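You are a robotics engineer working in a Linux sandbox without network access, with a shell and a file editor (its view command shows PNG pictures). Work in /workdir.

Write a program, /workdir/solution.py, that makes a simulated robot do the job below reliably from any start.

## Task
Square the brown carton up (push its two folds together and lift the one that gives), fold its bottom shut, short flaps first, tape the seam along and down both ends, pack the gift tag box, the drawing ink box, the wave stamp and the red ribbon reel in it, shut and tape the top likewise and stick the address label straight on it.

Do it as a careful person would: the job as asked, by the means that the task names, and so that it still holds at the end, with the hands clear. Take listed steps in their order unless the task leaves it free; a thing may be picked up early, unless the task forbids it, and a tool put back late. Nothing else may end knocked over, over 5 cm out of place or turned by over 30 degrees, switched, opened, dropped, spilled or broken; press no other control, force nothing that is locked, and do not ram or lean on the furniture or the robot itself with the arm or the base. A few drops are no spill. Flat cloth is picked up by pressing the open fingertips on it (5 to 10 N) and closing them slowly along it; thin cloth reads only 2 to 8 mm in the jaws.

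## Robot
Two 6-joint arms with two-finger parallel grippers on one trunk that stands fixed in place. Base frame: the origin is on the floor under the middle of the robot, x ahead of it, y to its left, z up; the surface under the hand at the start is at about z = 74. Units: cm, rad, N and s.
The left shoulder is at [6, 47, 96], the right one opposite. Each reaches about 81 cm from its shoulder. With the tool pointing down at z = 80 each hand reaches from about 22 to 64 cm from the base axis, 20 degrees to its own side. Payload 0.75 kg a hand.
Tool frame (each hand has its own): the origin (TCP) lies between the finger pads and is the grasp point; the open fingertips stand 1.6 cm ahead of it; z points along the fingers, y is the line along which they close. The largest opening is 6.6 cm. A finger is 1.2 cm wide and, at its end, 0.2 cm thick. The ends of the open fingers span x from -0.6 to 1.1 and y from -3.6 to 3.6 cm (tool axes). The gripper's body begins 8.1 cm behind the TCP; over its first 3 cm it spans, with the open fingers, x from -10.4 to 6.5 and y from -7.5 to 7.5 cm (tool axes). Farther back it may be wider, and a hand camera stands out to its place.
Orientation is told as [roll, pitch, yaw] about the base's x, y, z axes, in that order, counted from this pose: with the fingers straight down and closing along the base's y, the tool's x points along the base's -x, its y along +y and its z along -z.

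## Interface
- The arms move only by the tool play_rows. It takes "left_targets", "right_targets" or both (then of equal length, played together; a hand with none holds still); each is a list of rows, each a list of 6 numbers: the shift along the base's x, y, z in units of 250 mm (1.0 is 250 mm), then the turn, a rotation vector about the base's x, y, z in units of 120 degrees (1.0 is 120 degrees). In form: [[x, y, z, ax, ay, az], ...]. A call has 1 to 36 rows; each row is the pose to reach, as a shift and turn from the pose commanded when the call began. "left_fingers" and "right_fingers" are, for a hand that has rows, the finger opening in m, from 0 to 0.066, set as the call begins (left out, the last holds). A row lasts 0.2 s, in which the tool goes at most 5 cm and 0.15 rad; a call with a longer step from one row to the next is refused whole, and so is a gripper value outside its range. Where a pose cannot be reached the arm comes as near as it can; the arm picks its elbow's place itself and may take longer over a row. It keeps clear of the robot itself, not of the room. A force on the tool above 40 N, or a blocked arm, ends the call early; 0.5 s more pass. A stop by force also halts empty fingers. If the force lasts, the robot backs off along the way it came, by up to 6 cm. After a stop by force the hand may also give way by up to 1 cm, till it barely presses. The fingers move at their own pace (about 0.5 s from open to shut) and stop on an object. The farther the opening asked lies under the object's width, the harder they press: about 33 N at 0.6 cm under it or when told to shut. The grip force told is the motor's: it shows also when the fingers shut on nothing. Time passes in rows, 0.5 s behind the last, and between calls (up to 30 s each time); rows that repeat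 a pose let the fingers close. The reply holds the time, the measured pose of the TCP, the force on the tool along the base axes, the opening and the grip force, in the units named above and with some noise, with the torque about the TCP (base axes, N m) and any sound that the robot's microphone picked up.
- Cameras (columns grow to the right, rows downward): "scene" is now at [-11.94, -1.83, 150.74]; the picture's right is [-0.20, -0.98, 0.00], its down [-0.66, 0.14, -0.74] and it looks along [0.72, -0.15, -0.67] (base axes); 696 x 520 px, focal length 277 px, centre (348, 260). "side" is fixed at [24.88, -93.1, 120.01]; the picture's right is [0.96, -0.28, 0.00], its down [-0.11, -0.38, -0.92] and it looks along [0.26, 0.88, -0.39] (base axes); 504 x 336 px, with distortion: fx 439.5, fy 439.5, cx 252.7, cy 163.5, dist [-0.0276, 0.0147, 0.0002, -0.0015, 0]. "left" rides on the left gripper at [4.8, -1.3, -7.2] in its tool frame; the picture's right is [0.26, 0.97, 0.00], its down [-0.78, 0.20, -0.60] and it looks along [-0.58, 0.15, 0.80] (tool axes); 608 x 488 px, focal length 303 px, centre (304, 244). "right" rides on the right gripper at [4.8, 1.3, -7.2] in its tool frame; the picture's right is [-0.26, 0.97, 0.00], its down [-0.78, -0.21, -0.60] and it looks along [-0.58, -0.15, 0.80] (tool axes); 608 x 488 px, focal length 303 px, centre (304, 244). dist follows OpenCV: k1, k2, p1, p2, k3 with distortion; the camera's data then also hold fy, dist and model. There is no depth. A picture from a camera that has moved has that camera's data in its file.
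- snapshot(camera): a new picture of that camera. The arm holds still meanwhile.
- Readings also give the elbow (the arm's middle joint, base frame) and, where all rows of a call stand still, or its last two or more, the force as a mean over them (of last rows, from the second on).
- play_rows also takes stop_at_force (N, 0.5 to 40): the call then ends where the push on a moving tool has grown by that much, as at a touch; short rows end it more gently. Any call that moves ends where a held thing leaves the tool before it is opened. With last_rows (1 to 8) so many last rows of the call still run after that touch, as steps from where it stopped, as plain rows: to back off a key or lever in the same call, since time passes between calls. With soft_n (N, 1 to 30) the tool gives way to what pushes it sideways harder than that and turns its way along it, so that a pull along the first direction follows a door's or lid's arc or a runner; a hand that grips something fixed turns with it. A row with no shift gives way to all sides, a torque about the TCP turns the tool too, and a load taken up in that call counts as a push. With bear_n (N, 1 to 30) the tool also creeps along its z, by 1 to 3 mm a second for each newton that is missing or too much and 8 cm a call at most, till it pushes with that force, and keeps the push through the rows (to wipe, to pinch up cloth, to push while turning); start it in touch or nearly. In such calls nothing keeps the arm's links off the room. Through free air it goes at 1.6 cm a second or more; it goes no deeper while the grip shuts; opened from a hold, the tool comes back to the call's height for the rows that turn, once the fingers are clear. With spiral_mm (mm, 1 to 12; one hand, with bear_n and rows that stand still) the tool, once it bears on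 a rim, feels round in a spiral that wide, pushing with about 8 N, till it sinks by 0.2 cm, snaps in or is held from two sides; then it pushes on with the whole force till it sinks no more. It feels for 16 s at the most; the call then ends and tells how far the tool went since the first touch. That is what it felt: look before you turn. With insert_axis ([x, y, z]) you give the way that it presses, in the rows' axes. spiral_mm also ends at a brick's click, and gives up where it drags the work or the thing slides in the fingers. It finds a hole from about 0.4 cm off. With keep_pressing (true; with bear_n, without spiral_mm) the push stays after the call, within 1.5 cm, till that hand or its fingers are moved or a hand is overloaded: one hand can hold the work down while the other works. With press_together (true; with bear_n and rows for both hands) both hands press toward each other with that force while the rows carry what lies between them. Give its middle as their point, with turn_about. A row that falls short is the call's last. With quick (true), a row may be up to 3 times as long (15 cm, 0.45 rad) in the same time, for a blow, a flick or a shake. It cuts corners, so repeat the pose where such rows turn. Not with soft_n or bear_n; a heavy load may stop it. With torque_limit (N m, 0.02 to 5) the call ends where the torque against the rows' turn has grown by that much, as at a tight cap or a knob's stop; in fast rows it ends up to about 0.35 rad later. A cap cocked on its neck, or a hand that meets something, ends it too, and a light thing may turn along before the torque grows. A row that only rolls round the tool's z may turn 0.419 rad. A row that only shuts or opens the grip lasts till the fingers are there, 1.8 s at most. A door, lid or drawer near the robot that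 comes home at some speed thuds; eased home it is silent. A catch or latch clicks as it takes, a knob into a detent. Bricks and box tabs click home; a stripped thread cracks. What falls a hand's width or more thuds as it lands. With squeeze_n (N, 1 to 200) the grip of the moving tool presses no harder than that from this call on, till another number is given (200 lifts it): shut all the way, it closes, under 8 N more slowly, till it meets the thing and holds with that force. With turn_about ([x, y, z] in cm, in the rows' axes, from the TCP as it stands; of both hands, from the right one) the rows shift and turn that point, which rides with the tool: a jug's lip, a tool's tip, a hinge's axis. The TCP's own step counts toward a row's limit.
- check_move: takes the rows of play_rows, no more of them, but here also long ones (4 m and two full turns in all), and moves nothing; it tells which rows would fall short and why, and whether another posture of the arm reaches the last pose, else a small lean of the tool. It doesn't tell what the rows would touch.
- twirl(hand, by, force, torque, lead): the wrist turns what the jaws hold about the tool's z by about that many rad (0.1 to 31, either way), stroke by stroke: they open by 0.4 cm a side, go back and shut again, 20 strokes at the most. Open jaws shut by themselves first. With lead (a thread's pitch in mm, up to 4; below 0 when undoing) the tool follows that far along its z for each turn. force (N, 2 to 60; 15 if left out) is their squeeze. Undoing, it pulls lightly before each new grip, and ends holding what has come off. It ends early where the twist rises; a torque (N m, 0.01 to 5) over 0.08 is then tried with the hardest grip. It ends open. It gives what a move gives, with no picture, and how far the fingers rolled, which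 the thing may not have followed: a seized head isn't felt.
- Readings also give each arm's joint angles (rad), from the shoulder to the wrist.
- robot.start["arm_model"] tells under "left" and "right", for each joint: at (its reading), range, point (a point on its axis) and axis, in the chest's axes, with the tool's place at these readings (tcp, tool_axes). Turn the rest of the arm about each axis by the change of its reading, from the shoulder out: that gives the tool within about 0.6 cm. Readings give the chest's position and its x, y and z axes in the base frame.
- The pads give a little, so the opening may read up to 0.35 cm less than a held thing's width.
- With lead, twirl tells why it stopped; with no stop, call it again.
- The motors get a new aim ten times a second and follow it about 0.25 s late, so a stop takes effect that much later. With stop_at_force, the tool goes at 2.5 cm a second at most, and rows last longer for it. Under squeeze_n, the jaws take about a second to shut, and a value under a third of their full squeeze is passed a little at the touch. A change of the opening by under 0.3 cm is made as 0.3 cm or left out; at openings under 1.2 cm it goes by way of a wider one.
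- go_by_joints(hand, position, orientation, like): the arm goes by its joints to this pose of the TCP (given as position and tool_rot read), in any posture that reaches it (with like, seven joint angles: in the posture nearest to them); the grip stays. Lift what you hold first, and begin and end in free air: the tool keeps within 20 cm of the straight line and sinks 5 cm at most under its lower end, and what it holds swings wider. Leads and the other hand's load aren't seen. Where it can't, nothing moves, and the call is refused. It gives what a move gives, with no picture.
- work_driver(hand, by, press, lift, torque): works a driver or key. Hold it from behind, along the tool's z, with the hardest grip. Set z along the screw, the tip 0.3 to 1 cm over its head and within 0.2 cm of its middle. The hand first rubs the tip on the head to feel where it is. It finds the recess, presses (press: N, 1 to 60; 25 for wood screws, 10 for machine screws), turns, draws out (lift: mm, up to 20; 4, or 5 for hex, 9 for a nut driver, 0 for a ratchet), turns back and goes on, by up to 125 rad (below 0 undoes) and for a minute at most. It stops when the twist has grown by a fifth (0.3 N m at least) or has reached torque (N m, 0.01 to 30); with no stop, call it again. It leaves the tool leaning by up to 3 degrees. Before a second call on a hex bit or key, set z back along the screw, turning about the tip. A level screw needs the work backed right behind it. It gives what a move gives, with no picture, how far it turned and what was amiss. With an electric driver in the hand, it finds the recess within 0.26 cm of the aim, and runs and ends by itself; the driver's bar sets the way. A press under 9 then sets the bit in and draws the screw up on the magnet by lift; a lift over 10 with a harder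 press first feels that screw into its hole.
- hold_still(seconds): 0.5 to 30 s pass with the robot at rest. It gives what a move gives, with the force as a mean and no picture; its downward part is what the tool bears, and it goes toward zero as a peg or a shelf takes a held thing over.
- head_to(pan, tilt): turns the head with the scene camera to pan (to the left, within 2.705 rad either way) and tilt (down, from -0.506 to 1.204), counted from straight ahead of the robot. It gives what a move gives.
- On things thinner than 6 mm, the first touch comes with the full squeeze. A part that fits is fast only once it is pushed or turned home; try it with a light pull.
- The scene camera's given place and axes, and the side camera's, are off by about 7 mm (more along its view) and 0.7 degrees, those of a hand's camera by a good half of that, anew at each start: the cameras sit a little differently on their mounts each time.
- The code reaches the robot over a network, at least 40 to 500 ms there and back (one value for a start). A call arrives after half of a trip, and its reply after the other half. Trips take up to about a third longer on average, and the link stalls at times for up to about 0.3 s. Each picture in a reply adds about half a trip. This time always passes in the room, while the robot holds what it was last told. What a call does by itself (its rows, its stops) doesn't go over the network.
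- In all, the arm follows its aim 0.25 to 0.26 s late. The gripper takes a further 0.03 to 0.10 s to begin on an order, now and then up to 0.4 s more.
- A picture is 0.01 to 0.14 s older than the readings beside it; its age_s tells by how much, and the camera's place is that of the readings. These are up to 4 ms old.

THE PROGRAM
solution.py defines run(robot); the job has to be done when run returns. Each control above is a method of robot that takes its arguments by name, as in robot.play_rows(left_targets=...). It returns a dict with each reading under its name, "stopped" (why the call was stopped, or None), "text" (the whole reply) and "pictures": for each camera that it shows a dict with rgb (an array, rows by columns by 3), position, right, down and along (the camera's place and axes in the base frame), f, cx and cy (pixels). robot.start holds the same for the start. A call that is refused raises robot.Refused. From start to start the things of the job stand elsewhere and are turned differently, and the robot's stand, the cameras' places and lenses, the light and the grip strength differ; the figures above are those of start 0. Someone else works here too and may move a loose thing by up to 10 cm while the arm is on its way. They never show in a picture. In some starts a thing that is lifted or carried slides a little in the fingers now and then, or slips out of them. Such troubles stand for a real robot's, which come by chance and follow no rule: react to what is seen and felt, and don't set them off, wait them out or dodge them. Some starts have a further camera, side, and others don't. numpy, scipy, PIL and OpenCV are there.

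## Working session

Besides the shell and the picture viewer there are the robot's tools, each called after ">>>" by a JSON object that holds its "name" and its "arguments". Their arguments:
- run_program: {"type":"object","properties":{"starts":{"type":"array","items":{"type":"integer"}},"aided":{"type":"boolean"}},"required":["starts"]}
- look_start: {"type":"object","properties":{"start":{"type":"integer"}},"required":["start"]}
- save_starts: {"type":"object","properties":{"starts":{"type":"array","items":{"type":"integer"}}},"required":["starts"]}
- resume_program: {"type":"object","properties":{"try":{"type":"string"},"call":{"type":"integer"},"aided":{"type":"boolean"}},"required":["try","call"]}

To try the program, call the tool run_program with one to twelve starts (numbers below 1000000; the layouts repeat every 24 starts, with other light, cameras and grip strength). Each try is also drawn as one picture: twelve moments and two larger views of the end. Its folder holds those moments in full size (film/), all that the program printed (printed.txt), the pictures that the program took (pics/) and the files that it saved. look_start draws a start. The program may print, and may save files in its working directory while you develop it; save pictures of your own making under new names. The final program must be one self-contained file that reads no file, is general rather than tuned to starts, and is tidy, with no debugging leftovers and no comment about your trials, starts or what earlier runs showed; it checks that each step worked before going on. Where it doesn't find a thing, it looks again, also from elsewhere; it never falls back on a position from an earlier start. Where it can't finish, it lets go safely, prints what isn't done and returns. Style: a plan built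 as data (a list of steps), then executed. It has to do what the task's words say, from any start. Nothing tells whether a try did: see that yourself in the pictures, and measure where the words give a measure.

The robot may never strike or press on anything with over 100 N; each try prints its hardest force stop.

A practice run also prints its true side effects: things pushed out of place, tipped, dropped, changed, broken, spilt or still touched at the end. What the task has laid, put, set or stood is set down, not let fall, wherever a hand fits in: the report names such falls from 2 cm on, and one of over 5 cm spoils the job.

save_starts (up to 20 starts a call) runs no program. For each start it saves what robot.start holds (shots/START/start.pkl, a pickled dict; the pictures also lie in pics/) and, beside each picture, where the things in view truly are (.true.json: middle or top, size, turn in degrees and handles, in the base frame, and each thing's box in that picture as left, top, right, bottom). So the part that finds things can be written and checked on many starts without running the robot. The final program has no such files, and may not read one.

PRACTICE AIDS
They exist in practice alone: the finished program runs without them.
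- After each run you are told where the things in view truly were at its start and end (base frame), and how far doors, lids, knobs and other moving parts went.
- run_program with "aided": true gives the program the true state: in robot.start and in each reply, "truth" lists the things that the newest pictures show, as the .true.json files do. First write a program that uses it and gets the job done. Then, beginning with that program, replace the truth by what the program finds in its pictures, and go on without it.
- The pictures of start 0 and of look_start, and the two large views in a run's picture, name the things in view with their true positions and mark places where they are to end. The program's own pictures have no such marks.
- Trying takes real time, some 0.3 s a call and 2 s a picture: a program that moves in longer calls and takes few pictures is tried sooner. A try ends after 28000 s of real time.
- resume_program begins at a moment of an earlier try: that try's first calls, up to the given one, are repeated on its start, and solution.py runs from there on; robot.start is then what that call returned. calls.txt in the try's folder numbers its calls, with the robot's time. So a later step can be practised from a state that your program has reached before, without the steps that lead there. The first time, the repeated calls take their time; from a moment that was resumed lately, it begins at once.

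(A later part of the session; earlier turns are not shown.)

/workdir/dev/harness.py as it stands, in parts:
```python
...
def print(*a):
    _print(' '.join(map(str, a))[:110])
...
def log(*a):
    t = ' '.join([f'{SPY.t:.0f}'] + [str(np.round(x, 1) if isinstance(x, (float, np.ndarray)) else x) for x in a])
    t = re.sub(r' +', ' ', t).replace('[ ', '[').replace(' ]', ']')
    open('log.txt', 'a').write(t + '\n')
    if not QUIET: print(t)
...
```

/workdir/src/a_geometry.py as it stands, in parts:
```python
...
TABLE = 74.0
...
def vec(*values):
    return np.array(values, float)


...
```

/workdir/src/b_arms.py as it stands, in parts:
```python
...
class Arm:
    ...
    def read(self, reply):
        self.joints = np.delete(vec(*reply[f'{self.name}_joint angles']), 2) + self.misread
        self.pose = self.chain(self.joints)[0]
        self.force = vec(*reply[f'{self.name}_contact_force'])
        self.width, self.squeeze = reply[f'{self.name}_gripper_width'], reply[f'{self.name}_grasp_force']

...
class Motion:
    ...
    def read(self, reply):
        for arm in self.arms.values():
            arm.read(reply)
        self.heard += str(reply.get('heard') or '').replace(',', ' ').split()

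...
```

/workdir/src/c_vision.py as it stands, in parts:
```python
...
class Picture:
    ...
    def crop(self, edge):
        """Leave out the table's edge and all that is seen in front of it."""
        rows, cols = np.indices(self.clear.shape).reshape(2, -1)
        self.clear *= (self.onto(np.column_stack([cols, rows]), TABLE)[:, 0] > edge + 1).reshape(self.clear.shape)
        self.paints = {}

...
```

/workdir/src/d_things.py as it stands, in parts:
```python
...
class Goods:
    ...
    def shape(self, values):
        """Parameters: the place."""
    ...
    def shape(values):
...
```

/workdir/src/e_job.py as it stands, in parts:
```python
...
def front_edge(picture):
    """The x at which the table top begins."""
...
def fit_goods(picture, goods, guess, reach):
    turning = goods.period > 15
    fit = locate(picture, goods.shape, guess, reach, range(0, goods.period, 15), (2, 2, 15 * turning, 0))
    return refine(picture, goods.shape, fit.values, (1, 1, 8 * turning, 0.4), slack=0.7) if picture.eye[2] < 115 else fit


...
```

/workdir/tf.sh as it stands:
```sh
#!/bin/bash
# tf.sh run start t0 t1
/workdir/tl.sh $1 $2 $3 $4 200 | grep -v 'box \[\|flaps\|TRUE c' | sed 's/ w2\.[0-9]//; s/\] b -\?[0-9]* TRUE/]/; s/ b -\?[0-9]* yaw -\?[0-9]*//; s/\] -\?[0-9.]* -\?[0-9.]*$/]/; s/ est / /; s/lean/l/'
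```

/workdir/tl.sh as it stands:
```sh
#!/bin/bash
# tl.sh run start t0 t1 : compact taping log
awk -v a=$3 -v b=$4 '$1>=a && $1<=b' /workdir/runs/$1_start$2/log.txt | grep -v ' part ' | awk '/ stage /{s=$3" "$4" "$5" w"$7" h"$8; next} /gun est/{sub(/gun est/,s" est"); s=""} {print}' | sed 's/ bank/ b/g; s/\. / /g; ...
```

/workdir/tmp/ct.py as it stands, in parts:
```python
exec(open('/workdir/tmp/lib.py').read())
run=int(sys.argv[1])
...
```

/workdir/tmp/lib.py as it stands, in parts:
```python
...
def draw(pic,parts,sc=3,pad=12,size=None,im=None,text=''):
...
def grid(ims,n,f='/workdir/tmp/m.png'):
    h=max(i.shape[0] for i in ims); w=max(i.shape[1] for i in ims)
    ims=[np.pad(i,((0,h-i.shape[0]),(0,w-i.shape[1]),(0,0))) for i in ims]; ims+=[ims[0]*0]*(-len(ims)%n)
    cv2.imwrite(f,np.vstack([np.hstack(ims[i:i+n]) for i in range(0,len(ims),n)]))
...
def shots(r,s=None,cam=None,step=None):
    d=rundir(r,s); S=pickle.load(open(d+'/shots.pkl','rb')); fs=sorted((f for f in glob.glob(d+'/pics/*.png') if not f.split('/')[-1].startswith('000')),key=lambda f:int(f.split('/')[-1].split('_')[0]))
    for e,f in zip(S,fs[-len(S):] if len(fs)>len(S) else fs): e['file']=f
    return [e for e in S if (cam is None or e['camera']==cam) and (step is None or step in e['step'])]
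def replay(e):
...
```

View /workdir/runs/091_start18/film.png

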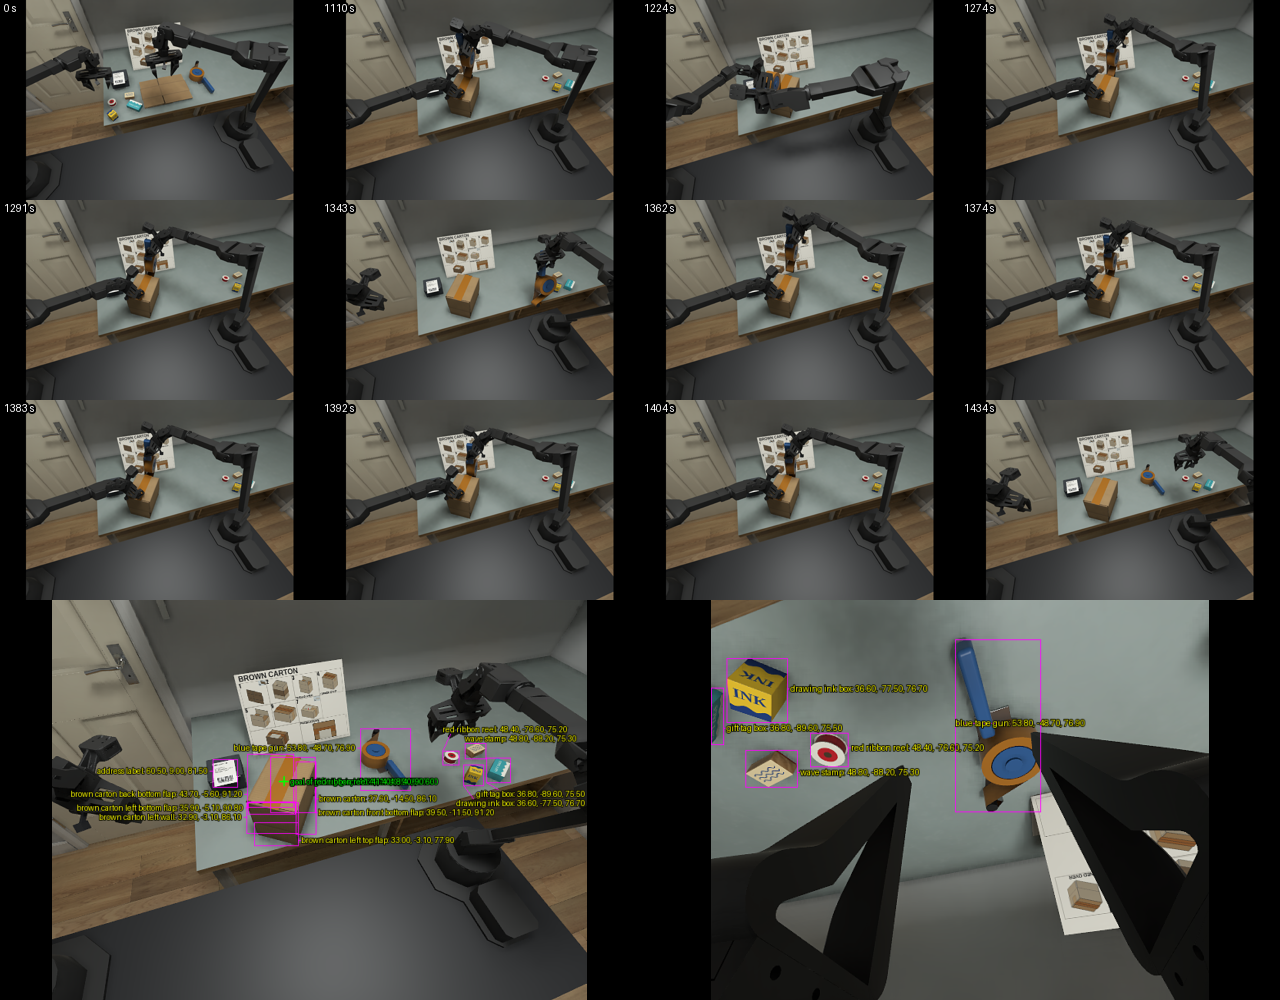

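```bash
cd /workdir; cat tmp/ne.py; python3 tmp/ne.py 091; ./tf.sh 091 18 640 730 | tail -22
```

```text
import re,glob,sys
for d in sorted(glob.glob(f'/workdir/runs/{sys.argv[1]}_start*')):
    cur=None;rows=[];st=None;parts=[]
    for l in open(d+'/log.txt'):
        w=l.split()
        if len(w)>2 and w[1]=='stage': st=(float(w[2]),float(w[3]),float(w[4]),int(w[7])); parts=[]
        elif len(w)>2 and w[1]=='part': parts.append(w[2][0]+w[3][:2])
        elif 'gun est' in l and st:
            m=re.findall(r'\[([^\]]*)\]',l); b=re.findall(r'bank (-?\d+)',l)
            if 'TRUE' in l and st[0]<=-7.5 and st[2]>=45 and st[1]>-5: rows.append((st,[float(x) for x in m[0].split()],[float(x) for x in m[1].split()],b,len(parts)))
            st=None
        elif 'snap' in l and len(rows)<6: rows=[]
        elif 'snap' in l:
            h=[r[0][3] for r in rows]
            print(d.split('start')[1].rjust(2),w[0].rjust(4),'al',*[f'{r[2][0]:.1f}' for r in rows[1:3]],'| true',*[f'{r[2][1]:4.1f}' for r in rows],'| est',*[f'{r[1][1]:4.1f}' for r in rows[2:]],'| b',rows[-2][3][0],rows[-2][3][1],'n',''.join(str(r[4]) for r in rows),'rips',h[-1]-h[-4]); rows=[]
11  967 al -8.4 -12.2 | true  0.6 -0.6 -0.6 -0.6 -0.7 -0.5 -0.3 -0.5 | est  0.1 -0.5 -0.7 -0.7 -0.5 -0.7 | b -1 0 n 00011111 rips 2
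11 1787 al -8.3 -9.9 | true  0.5 -0.6 -0.2 -0.1 -0.7 -0.8 -0.7 | est -0.0 -0.1 -0.7 -0.9 -1.0 | b -1 0 n 1111111 rips 1
13  634 al -7.9 -11.6 | true  0.2 -0.6 -0.1 -0.4 -0.4 -0.2  0.1 -0.1 | est  0.3 -0.4 -0.6 -0.8 -0.6 -1.0 | b -1 -1 n 01011112 rips 2
13 1236 al -8.3 -9.8 | true  0.4 -0.5 -0.4 -0.1 -0.6 -0.7 -0.8 | est -0.1 -0.0 -0.5 -0.7 -0.9 | b -1 0 n 1011111 rips 2
14  903 al -8.5 -10.0 | true  0.3 -0.3  0.5  0.2  0.1 -0.1 -0.6 | est  0.1 -0.1 -0.4 -0.7 -1.1 | b -1 -1 n 0111111 rips 0
14 1668 al -8.7 -9.9 | true -0.2  0.2  0.6  0.7 -0.0 -0.1 -0.2 | est  0.2  0.1 -0.6 -0.7 -0.9 | b -1 -1 n 1111111 rips 2
15  685 al -7.9 -9.2 | true  0.5 -0.0  0.1  0.3 -0.0 -0.1  0.0  0.2 | est -0.1 -0.2 -0.6 -0.8 -0.8 -0.8 | b -1 -2 n 01111111 rips 2
15 1264 al -7.8 -9.1 | true  0.3 -0.1 -0.2 -0.2 -0.8 -0.3 -0.3 | est  0.0 -0.1 -0.9 -0.6 -0.8 | b -1 0 n 1111111 rips 2
17  823 al -9.0 -12.1 | true  0.3  0.4  0.2  0.2 -0.2 -0.1 -0.1 -0.1 | est -0.1 -0.0 -0.6 -0.9 -0.8 -0.9 | b -1 -1 n 00111111 rips 2
17 1510 al -8.2 -9.3 | true  0.0 -0.3 -0.5 -0.5 -0.8 -1.0 -0.9 | est -0.1 -0.2 -0.6 -0.8 -1.0 | b -1 -1 n 0111111 rips 2
18  698 al -7.8 -8.7 | true  0.7  0.6  0.6  0.6  0.9  0.6  0.8  0.9 | est -0.4 -0.4 -0.2 -0.7 -0.8 -1.3 | b -1 -1 n 00111112 rips 0
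18  857 al -8.3 -9.9 | true  0.3  1.0  1.3  1.1  1.2  0.8  0.4  0.4 | est  0.2 -0.3 -0.2 -0.5 -1.0 -1.6 | b -1 -3 n 11111112 rips 0
18 1011 al -7.5 -8.8 | true  0.4  0.4  0.5  1.0  0.7  0.3  0.4  0.9 | est -0.4 -0.0 -0.3 -0.9 -1.0 -0.9 | b -1 -2 n 00111111 rips 0
19  769 al -8.3 -9.8 | true -0.1 -0.5 -0.3 -0.3 -0.5 -0.4 -0.6 -0.6 | est  0.1 -0.3 -0.6 -0.7 -0.9 -0.8 | b -1 -2 n 00111111 rips 2
19 1363 al -8.7 -9.8 | true  0.2  0.2  0.2 -0.0 -0.3 -0.3 -0.7 | est  0.2 -0.2 -0.7 -0.6 -1.0 | b -1 -1 n 1111111 rips 2
20  828 al -8.6 -10.1 | true  0.4 -0.5 -0.4 -0.6 -0.4 -0.4 -0.4 -0.5 | est  0.1 -0.6 -0.4 -0.6 -0.7 -0.8 | b -1 0 n 00011111 rips 2
20 1520 al -8.1 -9.3 | true  0.4 -0.5 -0.4 -0.2 -0.6 -0.9 -1.1 | est -0.1 -0.1 -0.4 -0.9 -1.1 | b -1 0 n 0111111 rips 2
21  709 al -8.6 -10.2 | true -0.1 -0.3  0.4  1.1  1.0  0.8  0.2 -0.0 | est -0.1  0.0 -0.4 -0.5 -1.2 -1.3 | b -1 -3 n 01111111 rips 0
21  899 al -8.5 -10.0 | true -0.1 -0.1  0.3  0.9  0.8  0.5  0.6  0.4 | est -0.3 -0.0 -0.2 -0.7 -0.6 -1.0 | b -1 -2 n 01111111 rips 0
21 1080 al -9.0 -13.1 | true  0.3  0.2  0.2  1.7  1.3  0.8  0.7  0.5 | est -0.8  0.4 -0.0 -0.6 -0.8 -1.2 | b -1 -3 n 01111111 rips 0
21 1240 al -8.8 -12.6 | true -0.2 -0.2  0.1  1.3  0.8  0.4  0.5  0.5 | est -0.6  0.6 -0.0 -0.6 -0.7 -0.8 | b -1 -1 n 01111111 rips 1
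21 1846 al -7.9 -9.2 | true  0.1 -0.1  0.0  0.9  0.5  0.3 | est -0.2  0.0 -0.4 -0.7 | b 0 -1 n 111111 rips 0
21 1993 al -8.1 -9.2 | true -0.1 -0.1 -0.2  0.6  0.5  0.3  0.3 | est -0.2 -0.2 -0.3 -0.8 -0.9 | b -1 -1 n 1111111 rips 2
23  655 al -8.5 -10.1 | true  0.9  0.1  0.5  0.4  0.6  0.5  0.6  0.5 | est  0.1 -0.6 -0.5 -0.7 -0.7 -0.8 | b -1 -1 n 00011111 rips 3
23 1227 al -7.9 -9.4 | true  0.0 -0.2  0.0  0.3 -0.3 -0.4 -0.9 | est -0.0  0.2 -0.5 -0.6 -1.1 | b -1 -2 n 0111111 rips 2
 9  735 al -8.5 -9.9 | true  0.2 -0.6 -0.6 -0.3 -0.6 -0.9 -0.7 -0.7 | est -0.3 -0.1 -0.5 -0.8 -0.9 -0.8 | b -2 -1 n 00111111 rips 2
 9 1420 al -9.0 -12.3 | true  0.1  0.3  0.2  0.6 -0.0 -0.4 -0.7 | est -0.2  0.2 -0.2 -0.7 -1.0 | b -1 -1 n 1111111 rips 2
656 2 1.3 30 h7 [1.8 -0 1.3] [2.2 0.3 1.2] l 31 F [1 4 3]
658 -1.5 1.3 36 h9 [-1.3 -0.1 1] [-0.5 0.4 1.1] l 39 F [1 -1 3]
661 -5 1.3 42 h10 [-5 0.1 1.1] [-4 0.6 1.2] l 46 F [3 -5 0]
663 -7.5 1.3 45 h11 [-7.5 -0.1 1] [-6.3 0.7 1.2] l 49 F [4 -5 1]
671 felt left 0.5 -0.06
674 -9 1.3 47 h12 [-9.2 -0.1 0.9] [-7.8 0.6 1.1] l 52 F [3 -4 2]
676 -10.3 1.3 48 h13 [-10.2 -0.4 1] [-8.7 0.6 1.1] l 54 F [3 -5 1]
678 -12.8 0.8 51 h13 [-12.7 -0.4 1.8] [-12.5 0.6 0.9] l 52 F [5 -5 -5]
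681 -12.9 -1.5 54 h13 [-12.7 -0.2 -0.9] [-12.3 0.9 -1.8] l 55 F [-1 0 -3]
682 -11.6 -1.7 56 h13 [-11 -0.7 -1.2] [-11.6 0.6 -3.1] l 54 F [-5 3 -3]
684 -11.6 -3.1 59 h13 [-11 -0.8 -2.9] [-11.7 0.8 -5.4] l 54 F [-4 1 -3]
686 -11.6 -4.5 61 h13 [-11.6 -1.3 -4.6] [-11.6 0.9 -7.1] l 56 F [-6 1 -2]
687 -11.6 -5.8 61 h13 [-11.5 -1.1 -6.1] [-11.5 1.4 -8.5] l 56 F [-8 2 -3]
690 -11.6 -5.8 46 h0 [-11.5 -1.2 -5.8] [-11.9 1.2 -8] l 42 F [-8 6 -4]
692 -11.6 -5.8 36 h0 [-12.5 0.1 -5.7] [-13.3 2.1 -7.4] l 31 F [-9 5 -1]
694 -11.8 -5.8 30 h0 [-13.1 -0.2 -5.4] [-13.9 1.9 -7] l 25 F [-10 6 2]
696 -12 -5.8 24 h0 [-13.8 -0.4 -5.2] [-14.7 1.9 -6.4] l 19 F [-11 4 4]
698 heard snap
706 #512 tape the bottom
722 #518 lay the tape gun aside
729 blues -57 -55 -59 -59 -58 -60 -60 -61 -65 -62
729 blues 0 1 1
```

```bash
cd /workdir; cat > tmp/ne2.py <<'EOF'
import re,glob,sys
out=[]
for run in sys.argv[1:]:
  for d in sorted(glob.glob(f'/workdir/runs/{run}_start*')):
    rows=[];st=None
    for l in open(d+'/log.txt'):
        w=l.split()
        if len(w)>2 and w[1]=='stage': st=(float(w[2]),float(w[3]),float(w[4]),int(w[7]))
        elif 'gun est' in l and st:
            m=re.findall(r'\[([^\]]*)\]',l); le=re.findall(r'lean (-?\d+)',l)
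            if st[0]==-7.5: rows=[]
            if 'TRUE' in l and st[0]<=-7.5 and st[2]>=45: rows.append((st,[float(x) for x in m[0].split()],[float(x) for x in m[1].split()],le[0],[float(x) for x in m[2].split()]))
            st=None
        elif 'snap' in l and len(rows)>=8:
            rows=rows[:9]
            h=[r[0][3] for r in rows]
            out.append((h[-1]-h[4],f"{run[1:]}/{d.split('start')[1]:2s} {w[0]:>4s} "+' | '.join(f'{r[2][0]:5.1f} {r[2][1]:4.1f} {r[2][2]:4.1f}'+'*'*(r[0][3]-p[0][3])+' '*(1-r[0][3]+p[0][3]) for p,r in zip(rows[1:],rows[2:]))+f' l{rows[5][3]} F{rows[5][4][0]:.0f}')); rows=[]
for k,s in sorted(out,key=lambda o:o[0]>0): print(s)
EOF
python3 tmp/ne2.py 088 091
```

```text
88/4   713 -13.4  0.6 -1.6  | -13.7  2.8  0.6  | -14.0  2.4 -2.2  | -11.7  1.6 -3.1  | -11.8  1.5 -4.9  | -11.7  1.7 -6.6  | -11.6  1.9 -8.1  l55 F-5
88/4   879 -13.2  0.5 -1.5  | -13.7  2.7  0.7  | -13.7  2.4 -2.2  | -11.6  1.7 -3.0  | -11.5  1.5 -4.9  | -11.5  1.4 -7.1  | -11.6  2.4 -9.3  l55 F-4
88/4  1049 -13.8  0.6 -1.9  | -14.2  2.9  0.4  | -14.2  2.5 -2.3  | -11.5  2.1 -2.9  | -11.6  1.5 -4.9  | -11.6  1.6 -7.1  | -11.8  2.4 -8.4  l56 F-4
88/4  1205 -14.0  1.0 -2.1  | -14.2  3.2  0.1  | -14.4  2.8 -2.7  | -11.6  1.8 -3.3  | -11.7  1.6 -5.1  | -11.7  1.9 -7.0  | -11.7  2.7 -8.5  l55 F-3
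88/4  1367  -9.4  0.5  1.1* | -13.6  2.0  0.2  | -13.5  2.0 -2.6  | -11.7  1.6 -3.1  | -11.7  1.6 -5.6  | -11.6  1.8 -7.3  | -11.7  2.3 -8.8  l55 F-3
88/6   677  -9.0  1.4  1.3* | -12.3  2.9  1.4  | -12.4  2.6 -1.5  | -11.6  2.2 -2.5  | -11.5  2.2 -4.1  | -11.7  2.6 -5.8  | -11.5  2.1 -7.0  l55 F-6
91/18  698  -8.7  0.6  1.1* | -12.5  0.6  0.9  | -12.3  0.9 -1.8  | -11.6  0.6 -3.1  | -11.7  0.8 -5.4  | -11.6  0.9 -7.1  | -11.5  1.4 -8.5  l54 F-5
91/18  857  -9.9  1.3  1.1* | -13.5  1.1  0.9  | -13.2  1.2 -1.9  | -11.7  0.8 -2.6  | -11.7  0.4 -5.2  | -11.5  0.4 -7.2  | -11.7  1.4 -9.1  l55 F-2
91/18 1011  -8.8  0.5  1.1* | -12.4  1.0  1.0  | -12.6  0.7 -2.0  | -11.7  0.3 -3.2  | -11.6  0.4 -5.3  | -11.5  0.9 -7.1  | -11.6  1.1 -8.4  l54 F-2
91/21  709 -10.2  0.4  1.1* | -14.1  1.1  0.5  | -13.8  1.0 -2.3  | -11.7  0.8 -2.4  | -11.6  0.2 -5.0  | -11.6 -0.0 -7.1  | -11.6  0.8 -8.5  l56 F-3
91/21  899 -10.0  0.3  1.0* | -13.6  0.9  0.9  | -13.5  0.8 -2.1  | -11.8  0.5 -2.7  | -11.5  0.6 -4.7  | -11.5  0.4 -6.9  | -11.6  0.6 -8.5  l56 F-3
91/21 1080 -13.1  0.2 -1.3  | -13.3  1.7  1.0  | -13.5  1.3 -1.8  | -11.8  0.8 -2.4  | -11.7  0.7 -5.2  | -11.6  0.5 -7.0  | -11.5  1.3 -8.5  l56 F-3
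88/0   785 -10.0  0.9  1.1* | -12.2  1.5  1.3  | -12.5  1.2 -1.6  | -11.7  1.1 -2.4* | -11.6  1.1 -4.1* | -11.7  0.9 -6.1  | -11.7  1.3 -7.6  l55 F-5
88/0  1489  -9.5  0.1  1.2* | -12.5  1.1  1.5  | -12.4  0.5 -1.4  | -11.7  0.6 -2.3* | -11.7  0.4 -4.3* | -11.6  0.5 -5.6** | -11.7  0.4 -6.9* l55 F-4
88/1   718 -10.5  0.8  0.9* | -12.3  1.8  1.5  | -12.5  1.5 -1.2  | -11.6  1.1 -2.4* | -11.6  1.2 -3.9  | -11.5  1.0 -5.3* | -11.5  1.5 -7.2  l55 F-7
88/1  1327  -9.5 -0.0  1.1* | -12.6  1.1  1.1  | -12.2  0.8 -1.4  | -11.6  0.6 -2.1* | -11.7  0.7 -4.4* | -11.5  0.7 -5.5** | -11.6  0.6 -6.8* l54 F-6
88/10  718  -9.6  0.6  1.1* | -12.9  0.6  1.3  | -12.7  0.8 -1.4  | -11.6  0.6 -2.2* | -11.6  0.7 -4.0* | -11.6  0.9 -5.3  | -11.7  1.0 -6.5  l55 F-6
88/12  766  -9.5 -0.2  1.2* | -12.6  1.2  1.4  | -12.7  1.4 -1.6  | -11.6  1.2 -2.2* | -11.6  1.4 -4.0* | -11.6  1.0 -6.0  | -11.5  0.8 -7.0  l54 F-3
88/16  734  -9.3 -0.2  1.4* | -12.6 -0.0  1.6  | -12.7  0.4 -1.2  | -11.6  1.1 -1.7  | -11.5  1.5 -3.6* | -11.6  1.9 -5.4  | -11.5  2.3 -6.3  l55 F-2
88/16 1431  -9.2 -0.1  1.3* | -12.2  0.6  1.2  | -12.3  0.5 -1.4  | -11.7  0.7 -2.6* | -11.6  0.0 -4.2* | -11.6  0.7 -5.5** | -11.8  0.5 -7.1* l53 F-5
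88/2   581  -9.6 -0.1  1.3* | -12.6  0.6  1.3  | -12.6  0.7 -1.5  | -11.6  0.7 -2.1* | -11.7  0.6 -4.1* | -11.7  0.3 -5.6  | -11.8  0.5 -7.0  l55 F-4
88/2  1241  -9.7  0.0  1.2* | -12.9  0.8  1.3  | -12.8  0.7 -1.7  | -11.8  0.4 -2.3* | -11.7  0.4 -4.3* | -11.7  0.2 -5.9** | -11.6  0.4 -6.8* l55 F-4
88/3   719 -11.9  0.2 -0.7* | -12.3  1.7  1.5  | -12.5  1.5 -1.5  | -11.5  1.5 -2.0* | -11.6  1.0 -4.2* | -11.5  0.9 -5.9  | -11.5  1.5 -7.3  l57 F-4
88/3  1312 -12.4  0.2 -1.1  | -13.3  2.1  1.0  | -13.3  1.4 -1.9  | -11.6  0.7 -2.3* | -11.6  0.6 -4.3* | -11.6  0.6 -6.2** | -11.6  0.9 -7.2* l56 F-3
88/5   663 -10.0 -0.1  1.5  | -13.2  1.5  1.6  | -13.0  1.4 -1.1  | -11.6  1.1 -1.5* | -11.7  1.0 -3.7* | -11.6  1.0 -5.0* | -11.6  1.0 -6.3  l56 F-4
88/5  1338  -9.8  0.1  1.4* | -12.8  1.0  1.6  | -12.9  0.8 -1.4  | -11.7  0.9 -1.9* | -11.7  0.8 -3.8  | -11.6  0.8 -5.2* l55 F-3
88/6   829  -9.6  1.0  1.3* | -12.6  1.9  1.4  | -12.8  2.0 -1.4  | -11.6  1.3 -2.1* | -11.6  1.3 -4.1  | -11.6  1.3 -5.7* | -11.4  1.0 -6.8  l56 F-4
88/6  1429  -9.5  0.5  1.2* | -12.7  1.5  1.2  | -12.3  1.1 -1.6  | -11.5  0.7 -2.4* | -11.6  0.7 -4.4* | -11.6  0.6 -5.8** | -11.6  0.7 -6.7* l56 F-4
88/7   710  -9.1  0.4  1.5* | -12.6  1.7  1.3  | -12.5  1.7 -1.4  | -11.6  1.0 -2.7  | -11.5  1.1 -4.4* | -11.6  0.7 -6.7  | -11.6  1.6 -8.6  l54 F-4
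88/7  1569  -9.5  0.1  1.1* | -12.6  1.2  1.4  | -12.6  1.1 -1.5  | -11.6  0.5 -2.4  | -11.8  0.8 -5.1* | -11.8  0.9 -6.7** | -11.7  1.0 -7.5  l54 F-3
88/8   639  -9.5  0.3  1.3* | -12.4  1.2  1.6  | -12.2  0.7 -1.4  | -11.6  0.7 -2.1* | -11.7  0.9 -4.1* | -11.5  1.1 -5.7  | -11.5  1.1 -7.2  l54 F-5
91/11  967 -12.2 -0.6 -0.8* | -12.6 -0.6  1.3  | -12.9 -0.7 -1.6  | -11.6 -0.5 -2.1* | -11.7 -0.3 -4.2* | -11.7 -0.5 -5.6  | -11.6 -0.7 -7.1  l55 F-5
91/11 1808  -9.9 -0.2  1.1* | -12.6 -0.1  1.6  | -12.8 -0.7 -1.4  | -11.6 -0.8 -2.0  | -11.6 -0.7 -4.3* | -11.7 -0.4 -6.0** | -11.6 -0.6 -7.2* l55 F-4
91/13  634 -11.6 -0.1  0.0* | -12.0 -0.4  1.5  | -12.5 -0.4 -1.5  | -11.5 -0.2 -2.1* | -11.7  0.1 -4.3* | -11.6 -0.1 -5.9  | -11.7 -0.2 -7.5  l56 F-4
91/13 1249  -9.8 -0.4  1.2* | -12.6 -0.1  1.5  | -12.6 -0.6 -1.3  | -11.6 -0.7 -2.1* | -11.7 -0.8 -4.4* | -11.6 -0.9 -5.8** | -11.6 -0.7 -6.8  l55 F-4
91/14  922 -10.0  0.5  1.1* | -12.5  0.2  1.3  | -12.8  0.1 -1.7  | -11.6 -0.1 -2.5  | -11.5 -0.6 -4.9  | -11.7 -0.2 -7.0** | -11.7  0.0 -8.5  l56 F-4
91/14 1688  -9.9  0.6  1.3  | -13.1  0.7  1.3  | -13.0 -0.0 -1.6  | -11.7 -0.1 -2.1* | -11.6 -0.2 -4.4* | -11.6 -0.5 -6.2** | -11.6 -0.2 -7.2* l55 F-3
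91/15  685  -9.2  0.1  1.2* | -12.2  0.3  1.4  | -12.1 -0.0 -1.5  | -11.7 -0.1 -2.7* | -11.5  0.0 -4.5* | -11.6  0.2 -6.4  | -11.6  0.2 -7.8  l53 F-6
91/15 1279  -9.1 -0.2  1.3* | -12.0 -0.2  1.7  | -11.8 -0.8 -1.4  | -11.5 -0.3 -2.4* | -11.6 -0.3 -4.4* | -11.6 -0.7 -6.2** | -11.6 -0.4 -7.1* l53 F-4
91/17  823 -12.1  0.2 -0.5  | -12.6  0.2  2.0  | -12.9 -0.2 -0.9  | -11.8 -0.1 -1.7  | -11.7 -0.1 -3.6* | -11.6 -0.1 -5.1* | -11.8 -0.2 -6.5  l56 F-5
91/17 1527  -9.3 -0.5  1.4* | -12.3 -0.5  1.8  | -12.4 -0.8 -1.1  | -11.7 -1.0 -2.0* | -11.5 -0.9 -4.2* | -11.7 -0.8 -5.6** | -11.6 -0.9 -6.8* l54 F-5
91/19  769  -9.8 -0.3  1.1* | -12.3 -0.3  1.4  | -12.8 -0.5 -1.3  | -11.7 -0.4 -2.0* | -11.7 -0.6 -4.1* | -11.6 -0.6 -5.8  | -11.7 -0.7 -7.0  l54 F-5
91/19 1369  -9.8  0.2  1.1  | -12.4 -0.0  1.7  | -12.5 -0.3 -1.2  | -11.7 -0.3 -2.0* | -11.6 -0.7 -4.1* | -11.6 -0.4 -5.5** | -11.6 -0.5 -6.9* l55 F-4
91/20  828 -10.1 -0.4  1.1  | -12.5 -0.6  1.6  | -12.7 -0.4 -1.2  | -11.6 -0.4 -2.1* | -11.6 -0.4 -4.0* | -11.7 -0.5 -5.7  | -11.6 -0.7 -6.9  l55 F-3
91/20 1537  -9.3 -0.4  1.2* | -12.2 -0.2  1.5  | -12.4 -0.6 -1.3  | -11.7 -0.9 -2.5* | -11.6 -1.1 -4.7* | -11.7 -0.7 -6.1** | -11.7 -0.7 -7.3* l53 F-5
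91/21 1240 -12.6  0.1 -1.1  | -12.7  1.3  1.2  | -13.2  0.8 -1.8  | -11.6  0.4 -2.5  | -11.6  0.5 -4.5  | -11.7  0.5 -6.6* | -11.6  0.5 -7.8  l56 F-4
91/21 1862  -9.2  0.0  1.2* | -12.5  0.9  1.2  | -12.4  0.5 -1.5  | -11.6  0.3 -2.9  | -11.6  0.2 -5.3**** | -11.6  0.4 -6.9* | -11.6  0.4 -7.9  l54 F-3
91/21 2007  -9.2 -0.2  1.2* | -12.5  0.6  1.2  | -12.4  0.5 -1.6  | -11.5  0.3 -3.0* | -11.6  0.3 -5.2* | -11.5  0.2 -6.7** | -11.7  0.5 -7.9  l53 F-4
91/23  655 -10.1  0.5  1.4* | -12.5  0.4  1.7  | -12.4  0.6 -0.9  | -11.6  0.5 -1.7* | -11.6  0.6 -3.8* | -11.6  0.5 -5.2* | -11.5  0.4 -6.4  l55 F-3
91/23 1241  -9.4  0.0  1.3* | -12.4  0.3  1.5  | -12.7 -0.3 -1.3  | -11.5 -0.4 -2.2* | -11.6 -0.9 -4.2* | -11.7 -0.7 -5.7** | -11.7 -0.6 -7.0* l55 F-5
91/9   735  -9.9 -0.6  1.1* | -12.4 -0.3  1.5  | -12.4 -0.6 -1.2  | -11.7 -0.9 -2.2* | -11.7 -0.7 -4.2* | -11.7 -0.7 -5.7  | -11.6 -0.8 -6.8  l54 F-6
91/9  1427 -12.3  0.2 -0.7  | -13.1  0.6  1.4  | -13.2 -0.0 -1.4  | -11.6 -0.4 -2.0* | -11.6 -0.7 -3.9* | -11.6 -0.9 -5.6*** | -11.5 -0.2 -6.5* l56 F-4
```

```bash
cd /workdir; ./tl.sh 091 17 1555 1900 170 | head -50; echo; ./tl.sh 091 23 1266 1345 170
```

```text
1555 box [44 -9.9 -29.4 -3.2 85.6 97.1 88.9 89.9] 0.9 1.0 0.8
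1555 TRUE c [43.7 -9.8 79.5] ex -29.6  th 88 bt89 ft89 lb90 lt90
1555 blues -57 -57 -57 -59 -59 -60 -61 -60 -61 -61
1555 blues -56 -57 -58
1555 #998 check the top tape
1555 box [44 -9.9 -29.5 -3.3 85.2 98 88.4 89.9] 0.8 1.0 0.8
1555 TRUE c [43.7 -9.8 79.5] ex -29.6  th 88 bt89 ft89 lb90 lt90
1568 felt left 0.9 0.31 right 0.5 0.42
1577 box [44.7 -12.2 -27.1 -3.7 85.2 98.3 87.9 89.3] 0.8 1.0 0.8
1577 TRUE c [44.4 -12.2 79.5] ex -27.6  th 88 bt89 ft89 lt90
1589 felt left 0.0 0.28 right 0.0 0.57
1596 box [44.5 -12.7 -30.5 -3.5 85.1 98.2 87.4 89.8] 0.9 1.0 0.9
1596 TRUE c [44.2 -12.6 79.5] ex -30.3  th 88 bt89 ft89 lt90
1607 felt left 0.5 0.29 right -0.5 0.60
1615 box [44.7 -12.7 -29.6 -3.4 85 98.6 86.9 90] 0.8 1.0 0.9
1615 TRUE c [44.3 -12.6 79.5] ex -30.0  th 88 bt89 ft89 lt90
1628 felt left 0.5 0.20 right 0.0 0.55
1632 TROUBLE in slide the carton away from the label feeder : the carton does not come into place ['drag_box:2323']
1640 box [44.8 -13.3 -31.4 -3.6 85 98.5 86.4 89.6] 0.9 1.0 0.9
1640 TRUE c [44.5 -13.3 79.5] ex -31.5  th 88 bt89 ft89 lt90
1651 felt left 0.5 0.32 right 0.0 0.46
1658 box [44.9 -13.2 -30.4 -3.3 85.4 98.4 86.1 89.9] 0.9 1.0 0.9
1658 TRUE c [44.6 -13.1 79.5] ex -30.4  th 88 bt89 ft89 lt90
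1670 felt left 0.0 0.15 right 0.0 0.58
1677 box [44.9 -13.2 -30.4 -3.4 85.6 98.5 85.7 90] 0.9 1.0 0.9
1677 TRUE c [44.6 -13.2 79.5] ex -30.7  th 88 bt89 ft89 lt90
1688 felt left 0.0 0.20 right 0.0 0.48
1695 box [44.8 -13.4 -31.8 -3.4 85.3 98.6 85.3 90.7] 0.9 1.0 0.9
1695 TRUE c [44.5 -13.4 79.5] ex -31.8  th 88 bt89 ft89 lt90
1707 felt left 0.0 0.33 right 0.0 0.34
1711 TROUBLE in slide the carton away from the label feeder : the carton does not come into place ['drag_box:2323']
1720 box [45 -13.2 -30.1 -3.3 84.6 98.2 84.9 90.2] 0.9 1.0 0.9
1720 TRUE c [44.7 -13.2 79.5] ex -30.1  th 88 bt89 ft89 lt90
1733 felt left 0.5 0.19 right 0.0 0.43
1740 box [45.1 -13.3 -29.8 -3.4 85.2 98.5 84.5 89.7] 0.9 1.0 0.9
1740 TRUE c [44.8 -13.2 79.5] ex -29.5  th 88 bt89 ft89 lt90
1752 felt left 0.5 0.30 right 0.0 0.45
1761 box [45 -13.4 -30.9 -3.2 85.2 98.1 84 90.3] 0.9 1.0 0.9
1761 TRUE c [44.7 -13.4 79.5] ex -30.9  th 88 bt89 ft89 lt90
1772 felt left 0.5 0.13 right 0.0 0.52
1780 box [44.9 -13.4 -31 -3.2 85 98.1 83.6 90.4] 0.9 1.0 0.9
1780 TRUE c [44.6 -13.4 79.5] ex -31.0  th 88 bt89 ft89 lt90
1796 felt left 1.4 0.31 right 0.0 0.33
1800 TROUBLE in slide the carton away from the label feeder : the carton does not come into place ['drag_box:2323']
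1808 box [44.9 -15.1 -33.1 -3.4 85.4 97.9 83.3 90.6] 0.9 1.0 0.9
1808 TRUE c [44.6 -15 79.5] ex -33.0  th 88 bt89 lt90
1808 #1171 slide the carton away from the label feeder
1819 label [-0.1 -0 0.4 0.7 -1.6 -0.1] 1.0 1.0 1.0 (array([65.5, 14 , 81.5]), -90.0, 0)
1821 label [0 0 -0.1 0.1 -1.6 0] 1.0 1.0 1.0 (array([65.5, 14 , 81.5]), -90.0, 0)
1829 pinch L [58.7 14.1 82.8] d [-0.1 0.1 -0] F [-1 -1 4] w 0.1

1266 box [44.7 -8.4 -28.6 -3.1 84.3 90.6 90 89.2] 1.0 1.0 0.9
1266 TRUE c [44.4 -8.6 79.6] ex -28.1  th 88 bt90 ft89 lb90 lt90
1266 blues -58 -57 -58 -58 -60 -60 -62 -62 -62 -62
1266 blues -54 -55 -55
1266 #931 check the top tape
1266 box [44.7 -8.4 -28.6 -3.1 84.1 89.8 90 88.7] 1.0 1.0 0.9
1266 TRUE c [44.4 -8.6 79.6] ex -28.1  th 88 bt90 ft89 lb90 lt90
1276 felt left -0.5 0.66 right -0.5 0.69
1284 box [45.2 -9.1 -29.4 -2.6 85.2 89.1 90 87.8] 1.0 1.0 0.9
1284 TRUE c [44.9 -9.3 79.6] ex -28.7  th 88 bt90 ft89 lb90 lt90
1295 felt left 0.5 0.59 right 0.0 0.65
1302 box [45.8 -10.5 -29.7 -1.8 85 87.2 90 86.8] 1.0 1.0 0.9
1302 TRUE c [45.6 -10.8 79.5] ex -29.0  th 88 bt90 ft89 lt90
1312 felt left 0.0 0.73 right 0.0 0.58
1319 box [45.8 -10.5 -30.1 -2 85.2 86.8 90 86.2] 1.0 1.0 0.9
1319 TRUE c [45.6 -10.8 79.5] ex -29.2  th 88 bt90 ft89 lt90
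1330 felt left 0.5 0.74 right 0.0 0.64
1335 TROUBLE in slide the carton away from the label feeder : the carton does not come into place ['drag_box:2323']
1342 box [45.2 -15 -36.1 -2.2 84.6 87.6 90 86.4] 1.0 1.0 0.9
1342 TRUE c [45 -15.2 79.5] ex -35.0  th 88 bb88 bt90 lt90 rt90
1342 #988 slide the carton away from the label feeder
```

```bash
cd /workdir; cat > tmp/s22.py <<'EOF'
exec(open('/workdir/tmp/lib.py').read())
S=shots(91,22)
ims=[]
for e in S[:11]:
    job,p=replay(e)
    if job.edge is None: job.edge=front_edge(p); p.crop(job.edge)
    g=[x for x in job.goods if 'stamp' in x.name][0]
    f=fit_goods(p,g,vec(48,0,0,TABLE),28); f2=fit_goods(p,g,vec(65,-12,0,TABLE),2)
    print(e['camera'],[x.place is not None for x in job.goods],job.tube is not None,job.gun is not None,job.label is not None,f.values,round(f.edges,2),round(f.fill,2),round(f.shown,2),'|',f2.values,round(f2.edges,2),round(f2.fill,2),round(f2.shown,2))
    if len(ims)<6: ims.append(draw(p,g.shape(vec(65.3,-12,44,TABLE)),size=260,pad=30))
grid(ims,3)
EOF
python3 tmp/s22.py; sed -n 1,200p src/c_vision.py | grep -n "def \|class " ; cat src/d_things.py | head -70
```

```text
scene [False, False, False, False] False False False [ 63.16 -11.8   43.89  74.  ] 0.98 0.66 0.98 | [ 63.18 -11.78  43.87  74.  ] 0.98 0.67 0.98
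left [True, False, True, True] True True True [ 65.76 -11.93  41.64  73.77] 0.93 0.86 0.99 | [ 65.76 -11.93  41.65  73.77] 0.93 0.86 0.99
scene [True, False, True, True] True True True [ 63.17 -11.8   43.85  74.  ] 0.98 0.67 0.98 | [ 63.18 -11.78  43.87  74.  ] 0.98 0.67 0.98
right [True, False, True, True] True True True [ 59.45 -23.65  29.13  73.99] 0.22 0.99 0.86 | [ 62.98 -13.15 135.    74.  ] 0.0 0.0 0.0
scene [True, False, True, True] True True True [ 63.16 -11.79  43.88  74.  ] 0.98 0.67 0.98 | [ 63.18 -11.79  43.71  74.  ] 0.98 0.67 0.98
right [True, False, True, True] True True True [ 64.36 -11.94  44.34  73.78] 0.56 0.82 0.99 | [ 64.39 -11.95  43.8   73.75] 0.58 0.82 0.99
scene [True, False, True, True] True True True [ 63.16 -11.8   43.84  74.  ] 0.98 0.71 0.98 | [ 63.16 -11.8   43.77  74.  ] 0.98 0.7 0.98
left [True, False, True, True] True True True [ 52.23 -20.68   0.    74.  ] 0.0 0.99 0.0 | [ 63.05 -13.95   0.    74.  ] 0.0 0.0 0.0
scene [True, False, True, True] True True True [ 63.17 -11.79  43.84  74.  ] 0.98 0.66 0.98 | [ 63.18 -11.78  43.83  74.  ] 0.98 0.66 0.98
right [True, False, True, True] True True True [ 16.8 -31.2   0.   74. ] 0.0 0.0 0.0 | [ 62.93 -14.07 120.    74.  ] 0.0 0.0 0.0
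scene [True, False, True, True] True True True [ 63.17 -11.79  43.75  74.  ] 0.98 0.66 0.98 | [ 63.18 -11.79  43.7   74.  ] 0.98 0.67 0.98
9:def ramp(values, low, high):
13:def sample(image, pixels):
18:class Picture:
21:    def __init__(self, raw, known_table=None):
35:    def _table_colour(self, hue):
49:    def hidden_only_by(self, parts):
53:    def hide(self, parts):
59:    def crop(self, edge):
65:    def project(self, points):
69:    def onto(self, pixels, z):
74:    def paint(self, names):
82:    def _likeness(self, name):
99:    def top_view(self, image, middle, reach, z, cell):
109:def stencil(outlines, size):
117:def search(picture, shape, guess, reach, turns):
148:def outline_samples(picture, parts):
174:def on_outline(pixels, rows):
179:def edge_offsets(picture, names, points, normals, width, on_dark):
200:def band_offset(picture, paint, point, across, width):

# ---------------------------------------------------------------- the things of the job

LENGTH, WIDTH, BOARD, FLAP = 20.0, 14.0, 0.35, 7.05
LONG_HINGE, SHORT_HINGE = 5.07, 4.68
LABEL_HEIGHT = 81.5


@dataclass(eq=False)
class Goods:
    """A thing to pack.  lies: (length, width, height) and paints for each way that it can lie, the usual one first.
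    place: x, y, heading of its length and height of its foot, or None while it is not known to be on the table."""
    name: str
    lies: tuple
    is_round: bool = False
    lie: int = 0
    place: np.ndarray = None

    @property
    def size(self):
        return self.lies[self.lie][0]

    @property
    def period(self):
        """The least turn after which it looks the same."""
        return 180 if self.size[0] != self.size[1] else 15 if self.is_round else 90

    @property
    def depth(self):
        """How far below its top the fingertips take it."""
        return min(2.4, self.size[2] * 0.64)

    def shape(self, values):
        """Parameters: the place."""
        a, b, c = self.size
        if not self.is_round:
            body = cuboid((-a / 2, a / 2), (-b / 2, b / 2), (0, c))
        else:
            body = drum(0, 0, a / 2, (0, c)) if a == b else drum(0, c / 2, a / 2, (-b / 2, b / 2))[:, [0, 2, 1]]
        return [(self.lies[self.lie][1], placed(body, values, values[3]))]


GOODS = (Goods('gift tag box', (((9.0, 5.2, 3.0), 'teal white'), ((9.0, 3.0, 5.2), 'teal white'), ((5.2, 3.0, 9.0), 'teal white'))),
         Goods('drawing ink box', (((4.2, 4.2, 5.5), 'yellow navy'), ((5.5, 4.2, 4.2), 'yellow navy'))),
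         Goods('wave stamp', (((6.4, 4.0, 2.7), 'cream card'), ((6.4, 2.7, 4.0), 'card rubber cream'), ((4.0, 2.7, 6.4), 'card rubber cream'),
                              ((6.4, 4.0, 2.7), 'rubber card cream'))),
         Goods('red ribbon reel', (((5.2, 5.2, 2.4), 'red white'), ((5.2, 2.4, 5.2), 'red white')), is_round=True))


def placed(points, values, z=0.0):
    return points @ yawed(values[2]).T + vec(values[0], values[1], z)


def label_shape(values):
    """Parameters: x, y, heading of the long side, height."""
    return [('white', placed(cuboid((-5.7, 5.7), (-3.8, 3.8), (0,)), values, values[3]))]


GUN_PARTS = [('blue', cuboid((-6.55, 6.55), (-1.05, 1.05), (-1.4, 1.4))), ('tape blue', drum(12.45, 2.7, 5.3, (-2.5, 2.5))),
             ('blue navy', drum(12.45, 2.7, 3.6, (2.5,)))]
GUN_MIDDLE = TABLE + 2.9


def gun_shape(values):
    """The tape gun on its side.  Parameters: x, y, heading and height of the handle."""
    return [(names, placed(part, values, values[3])) for names, part in GUN_PARTS]


FINGERTIP = np.vstack([cuboid((-0.3, 0.85), (0, 0.2), (TIP,)), cuboid((-0.65, 1.55), (0, 1.26), (-1.5,))])
```

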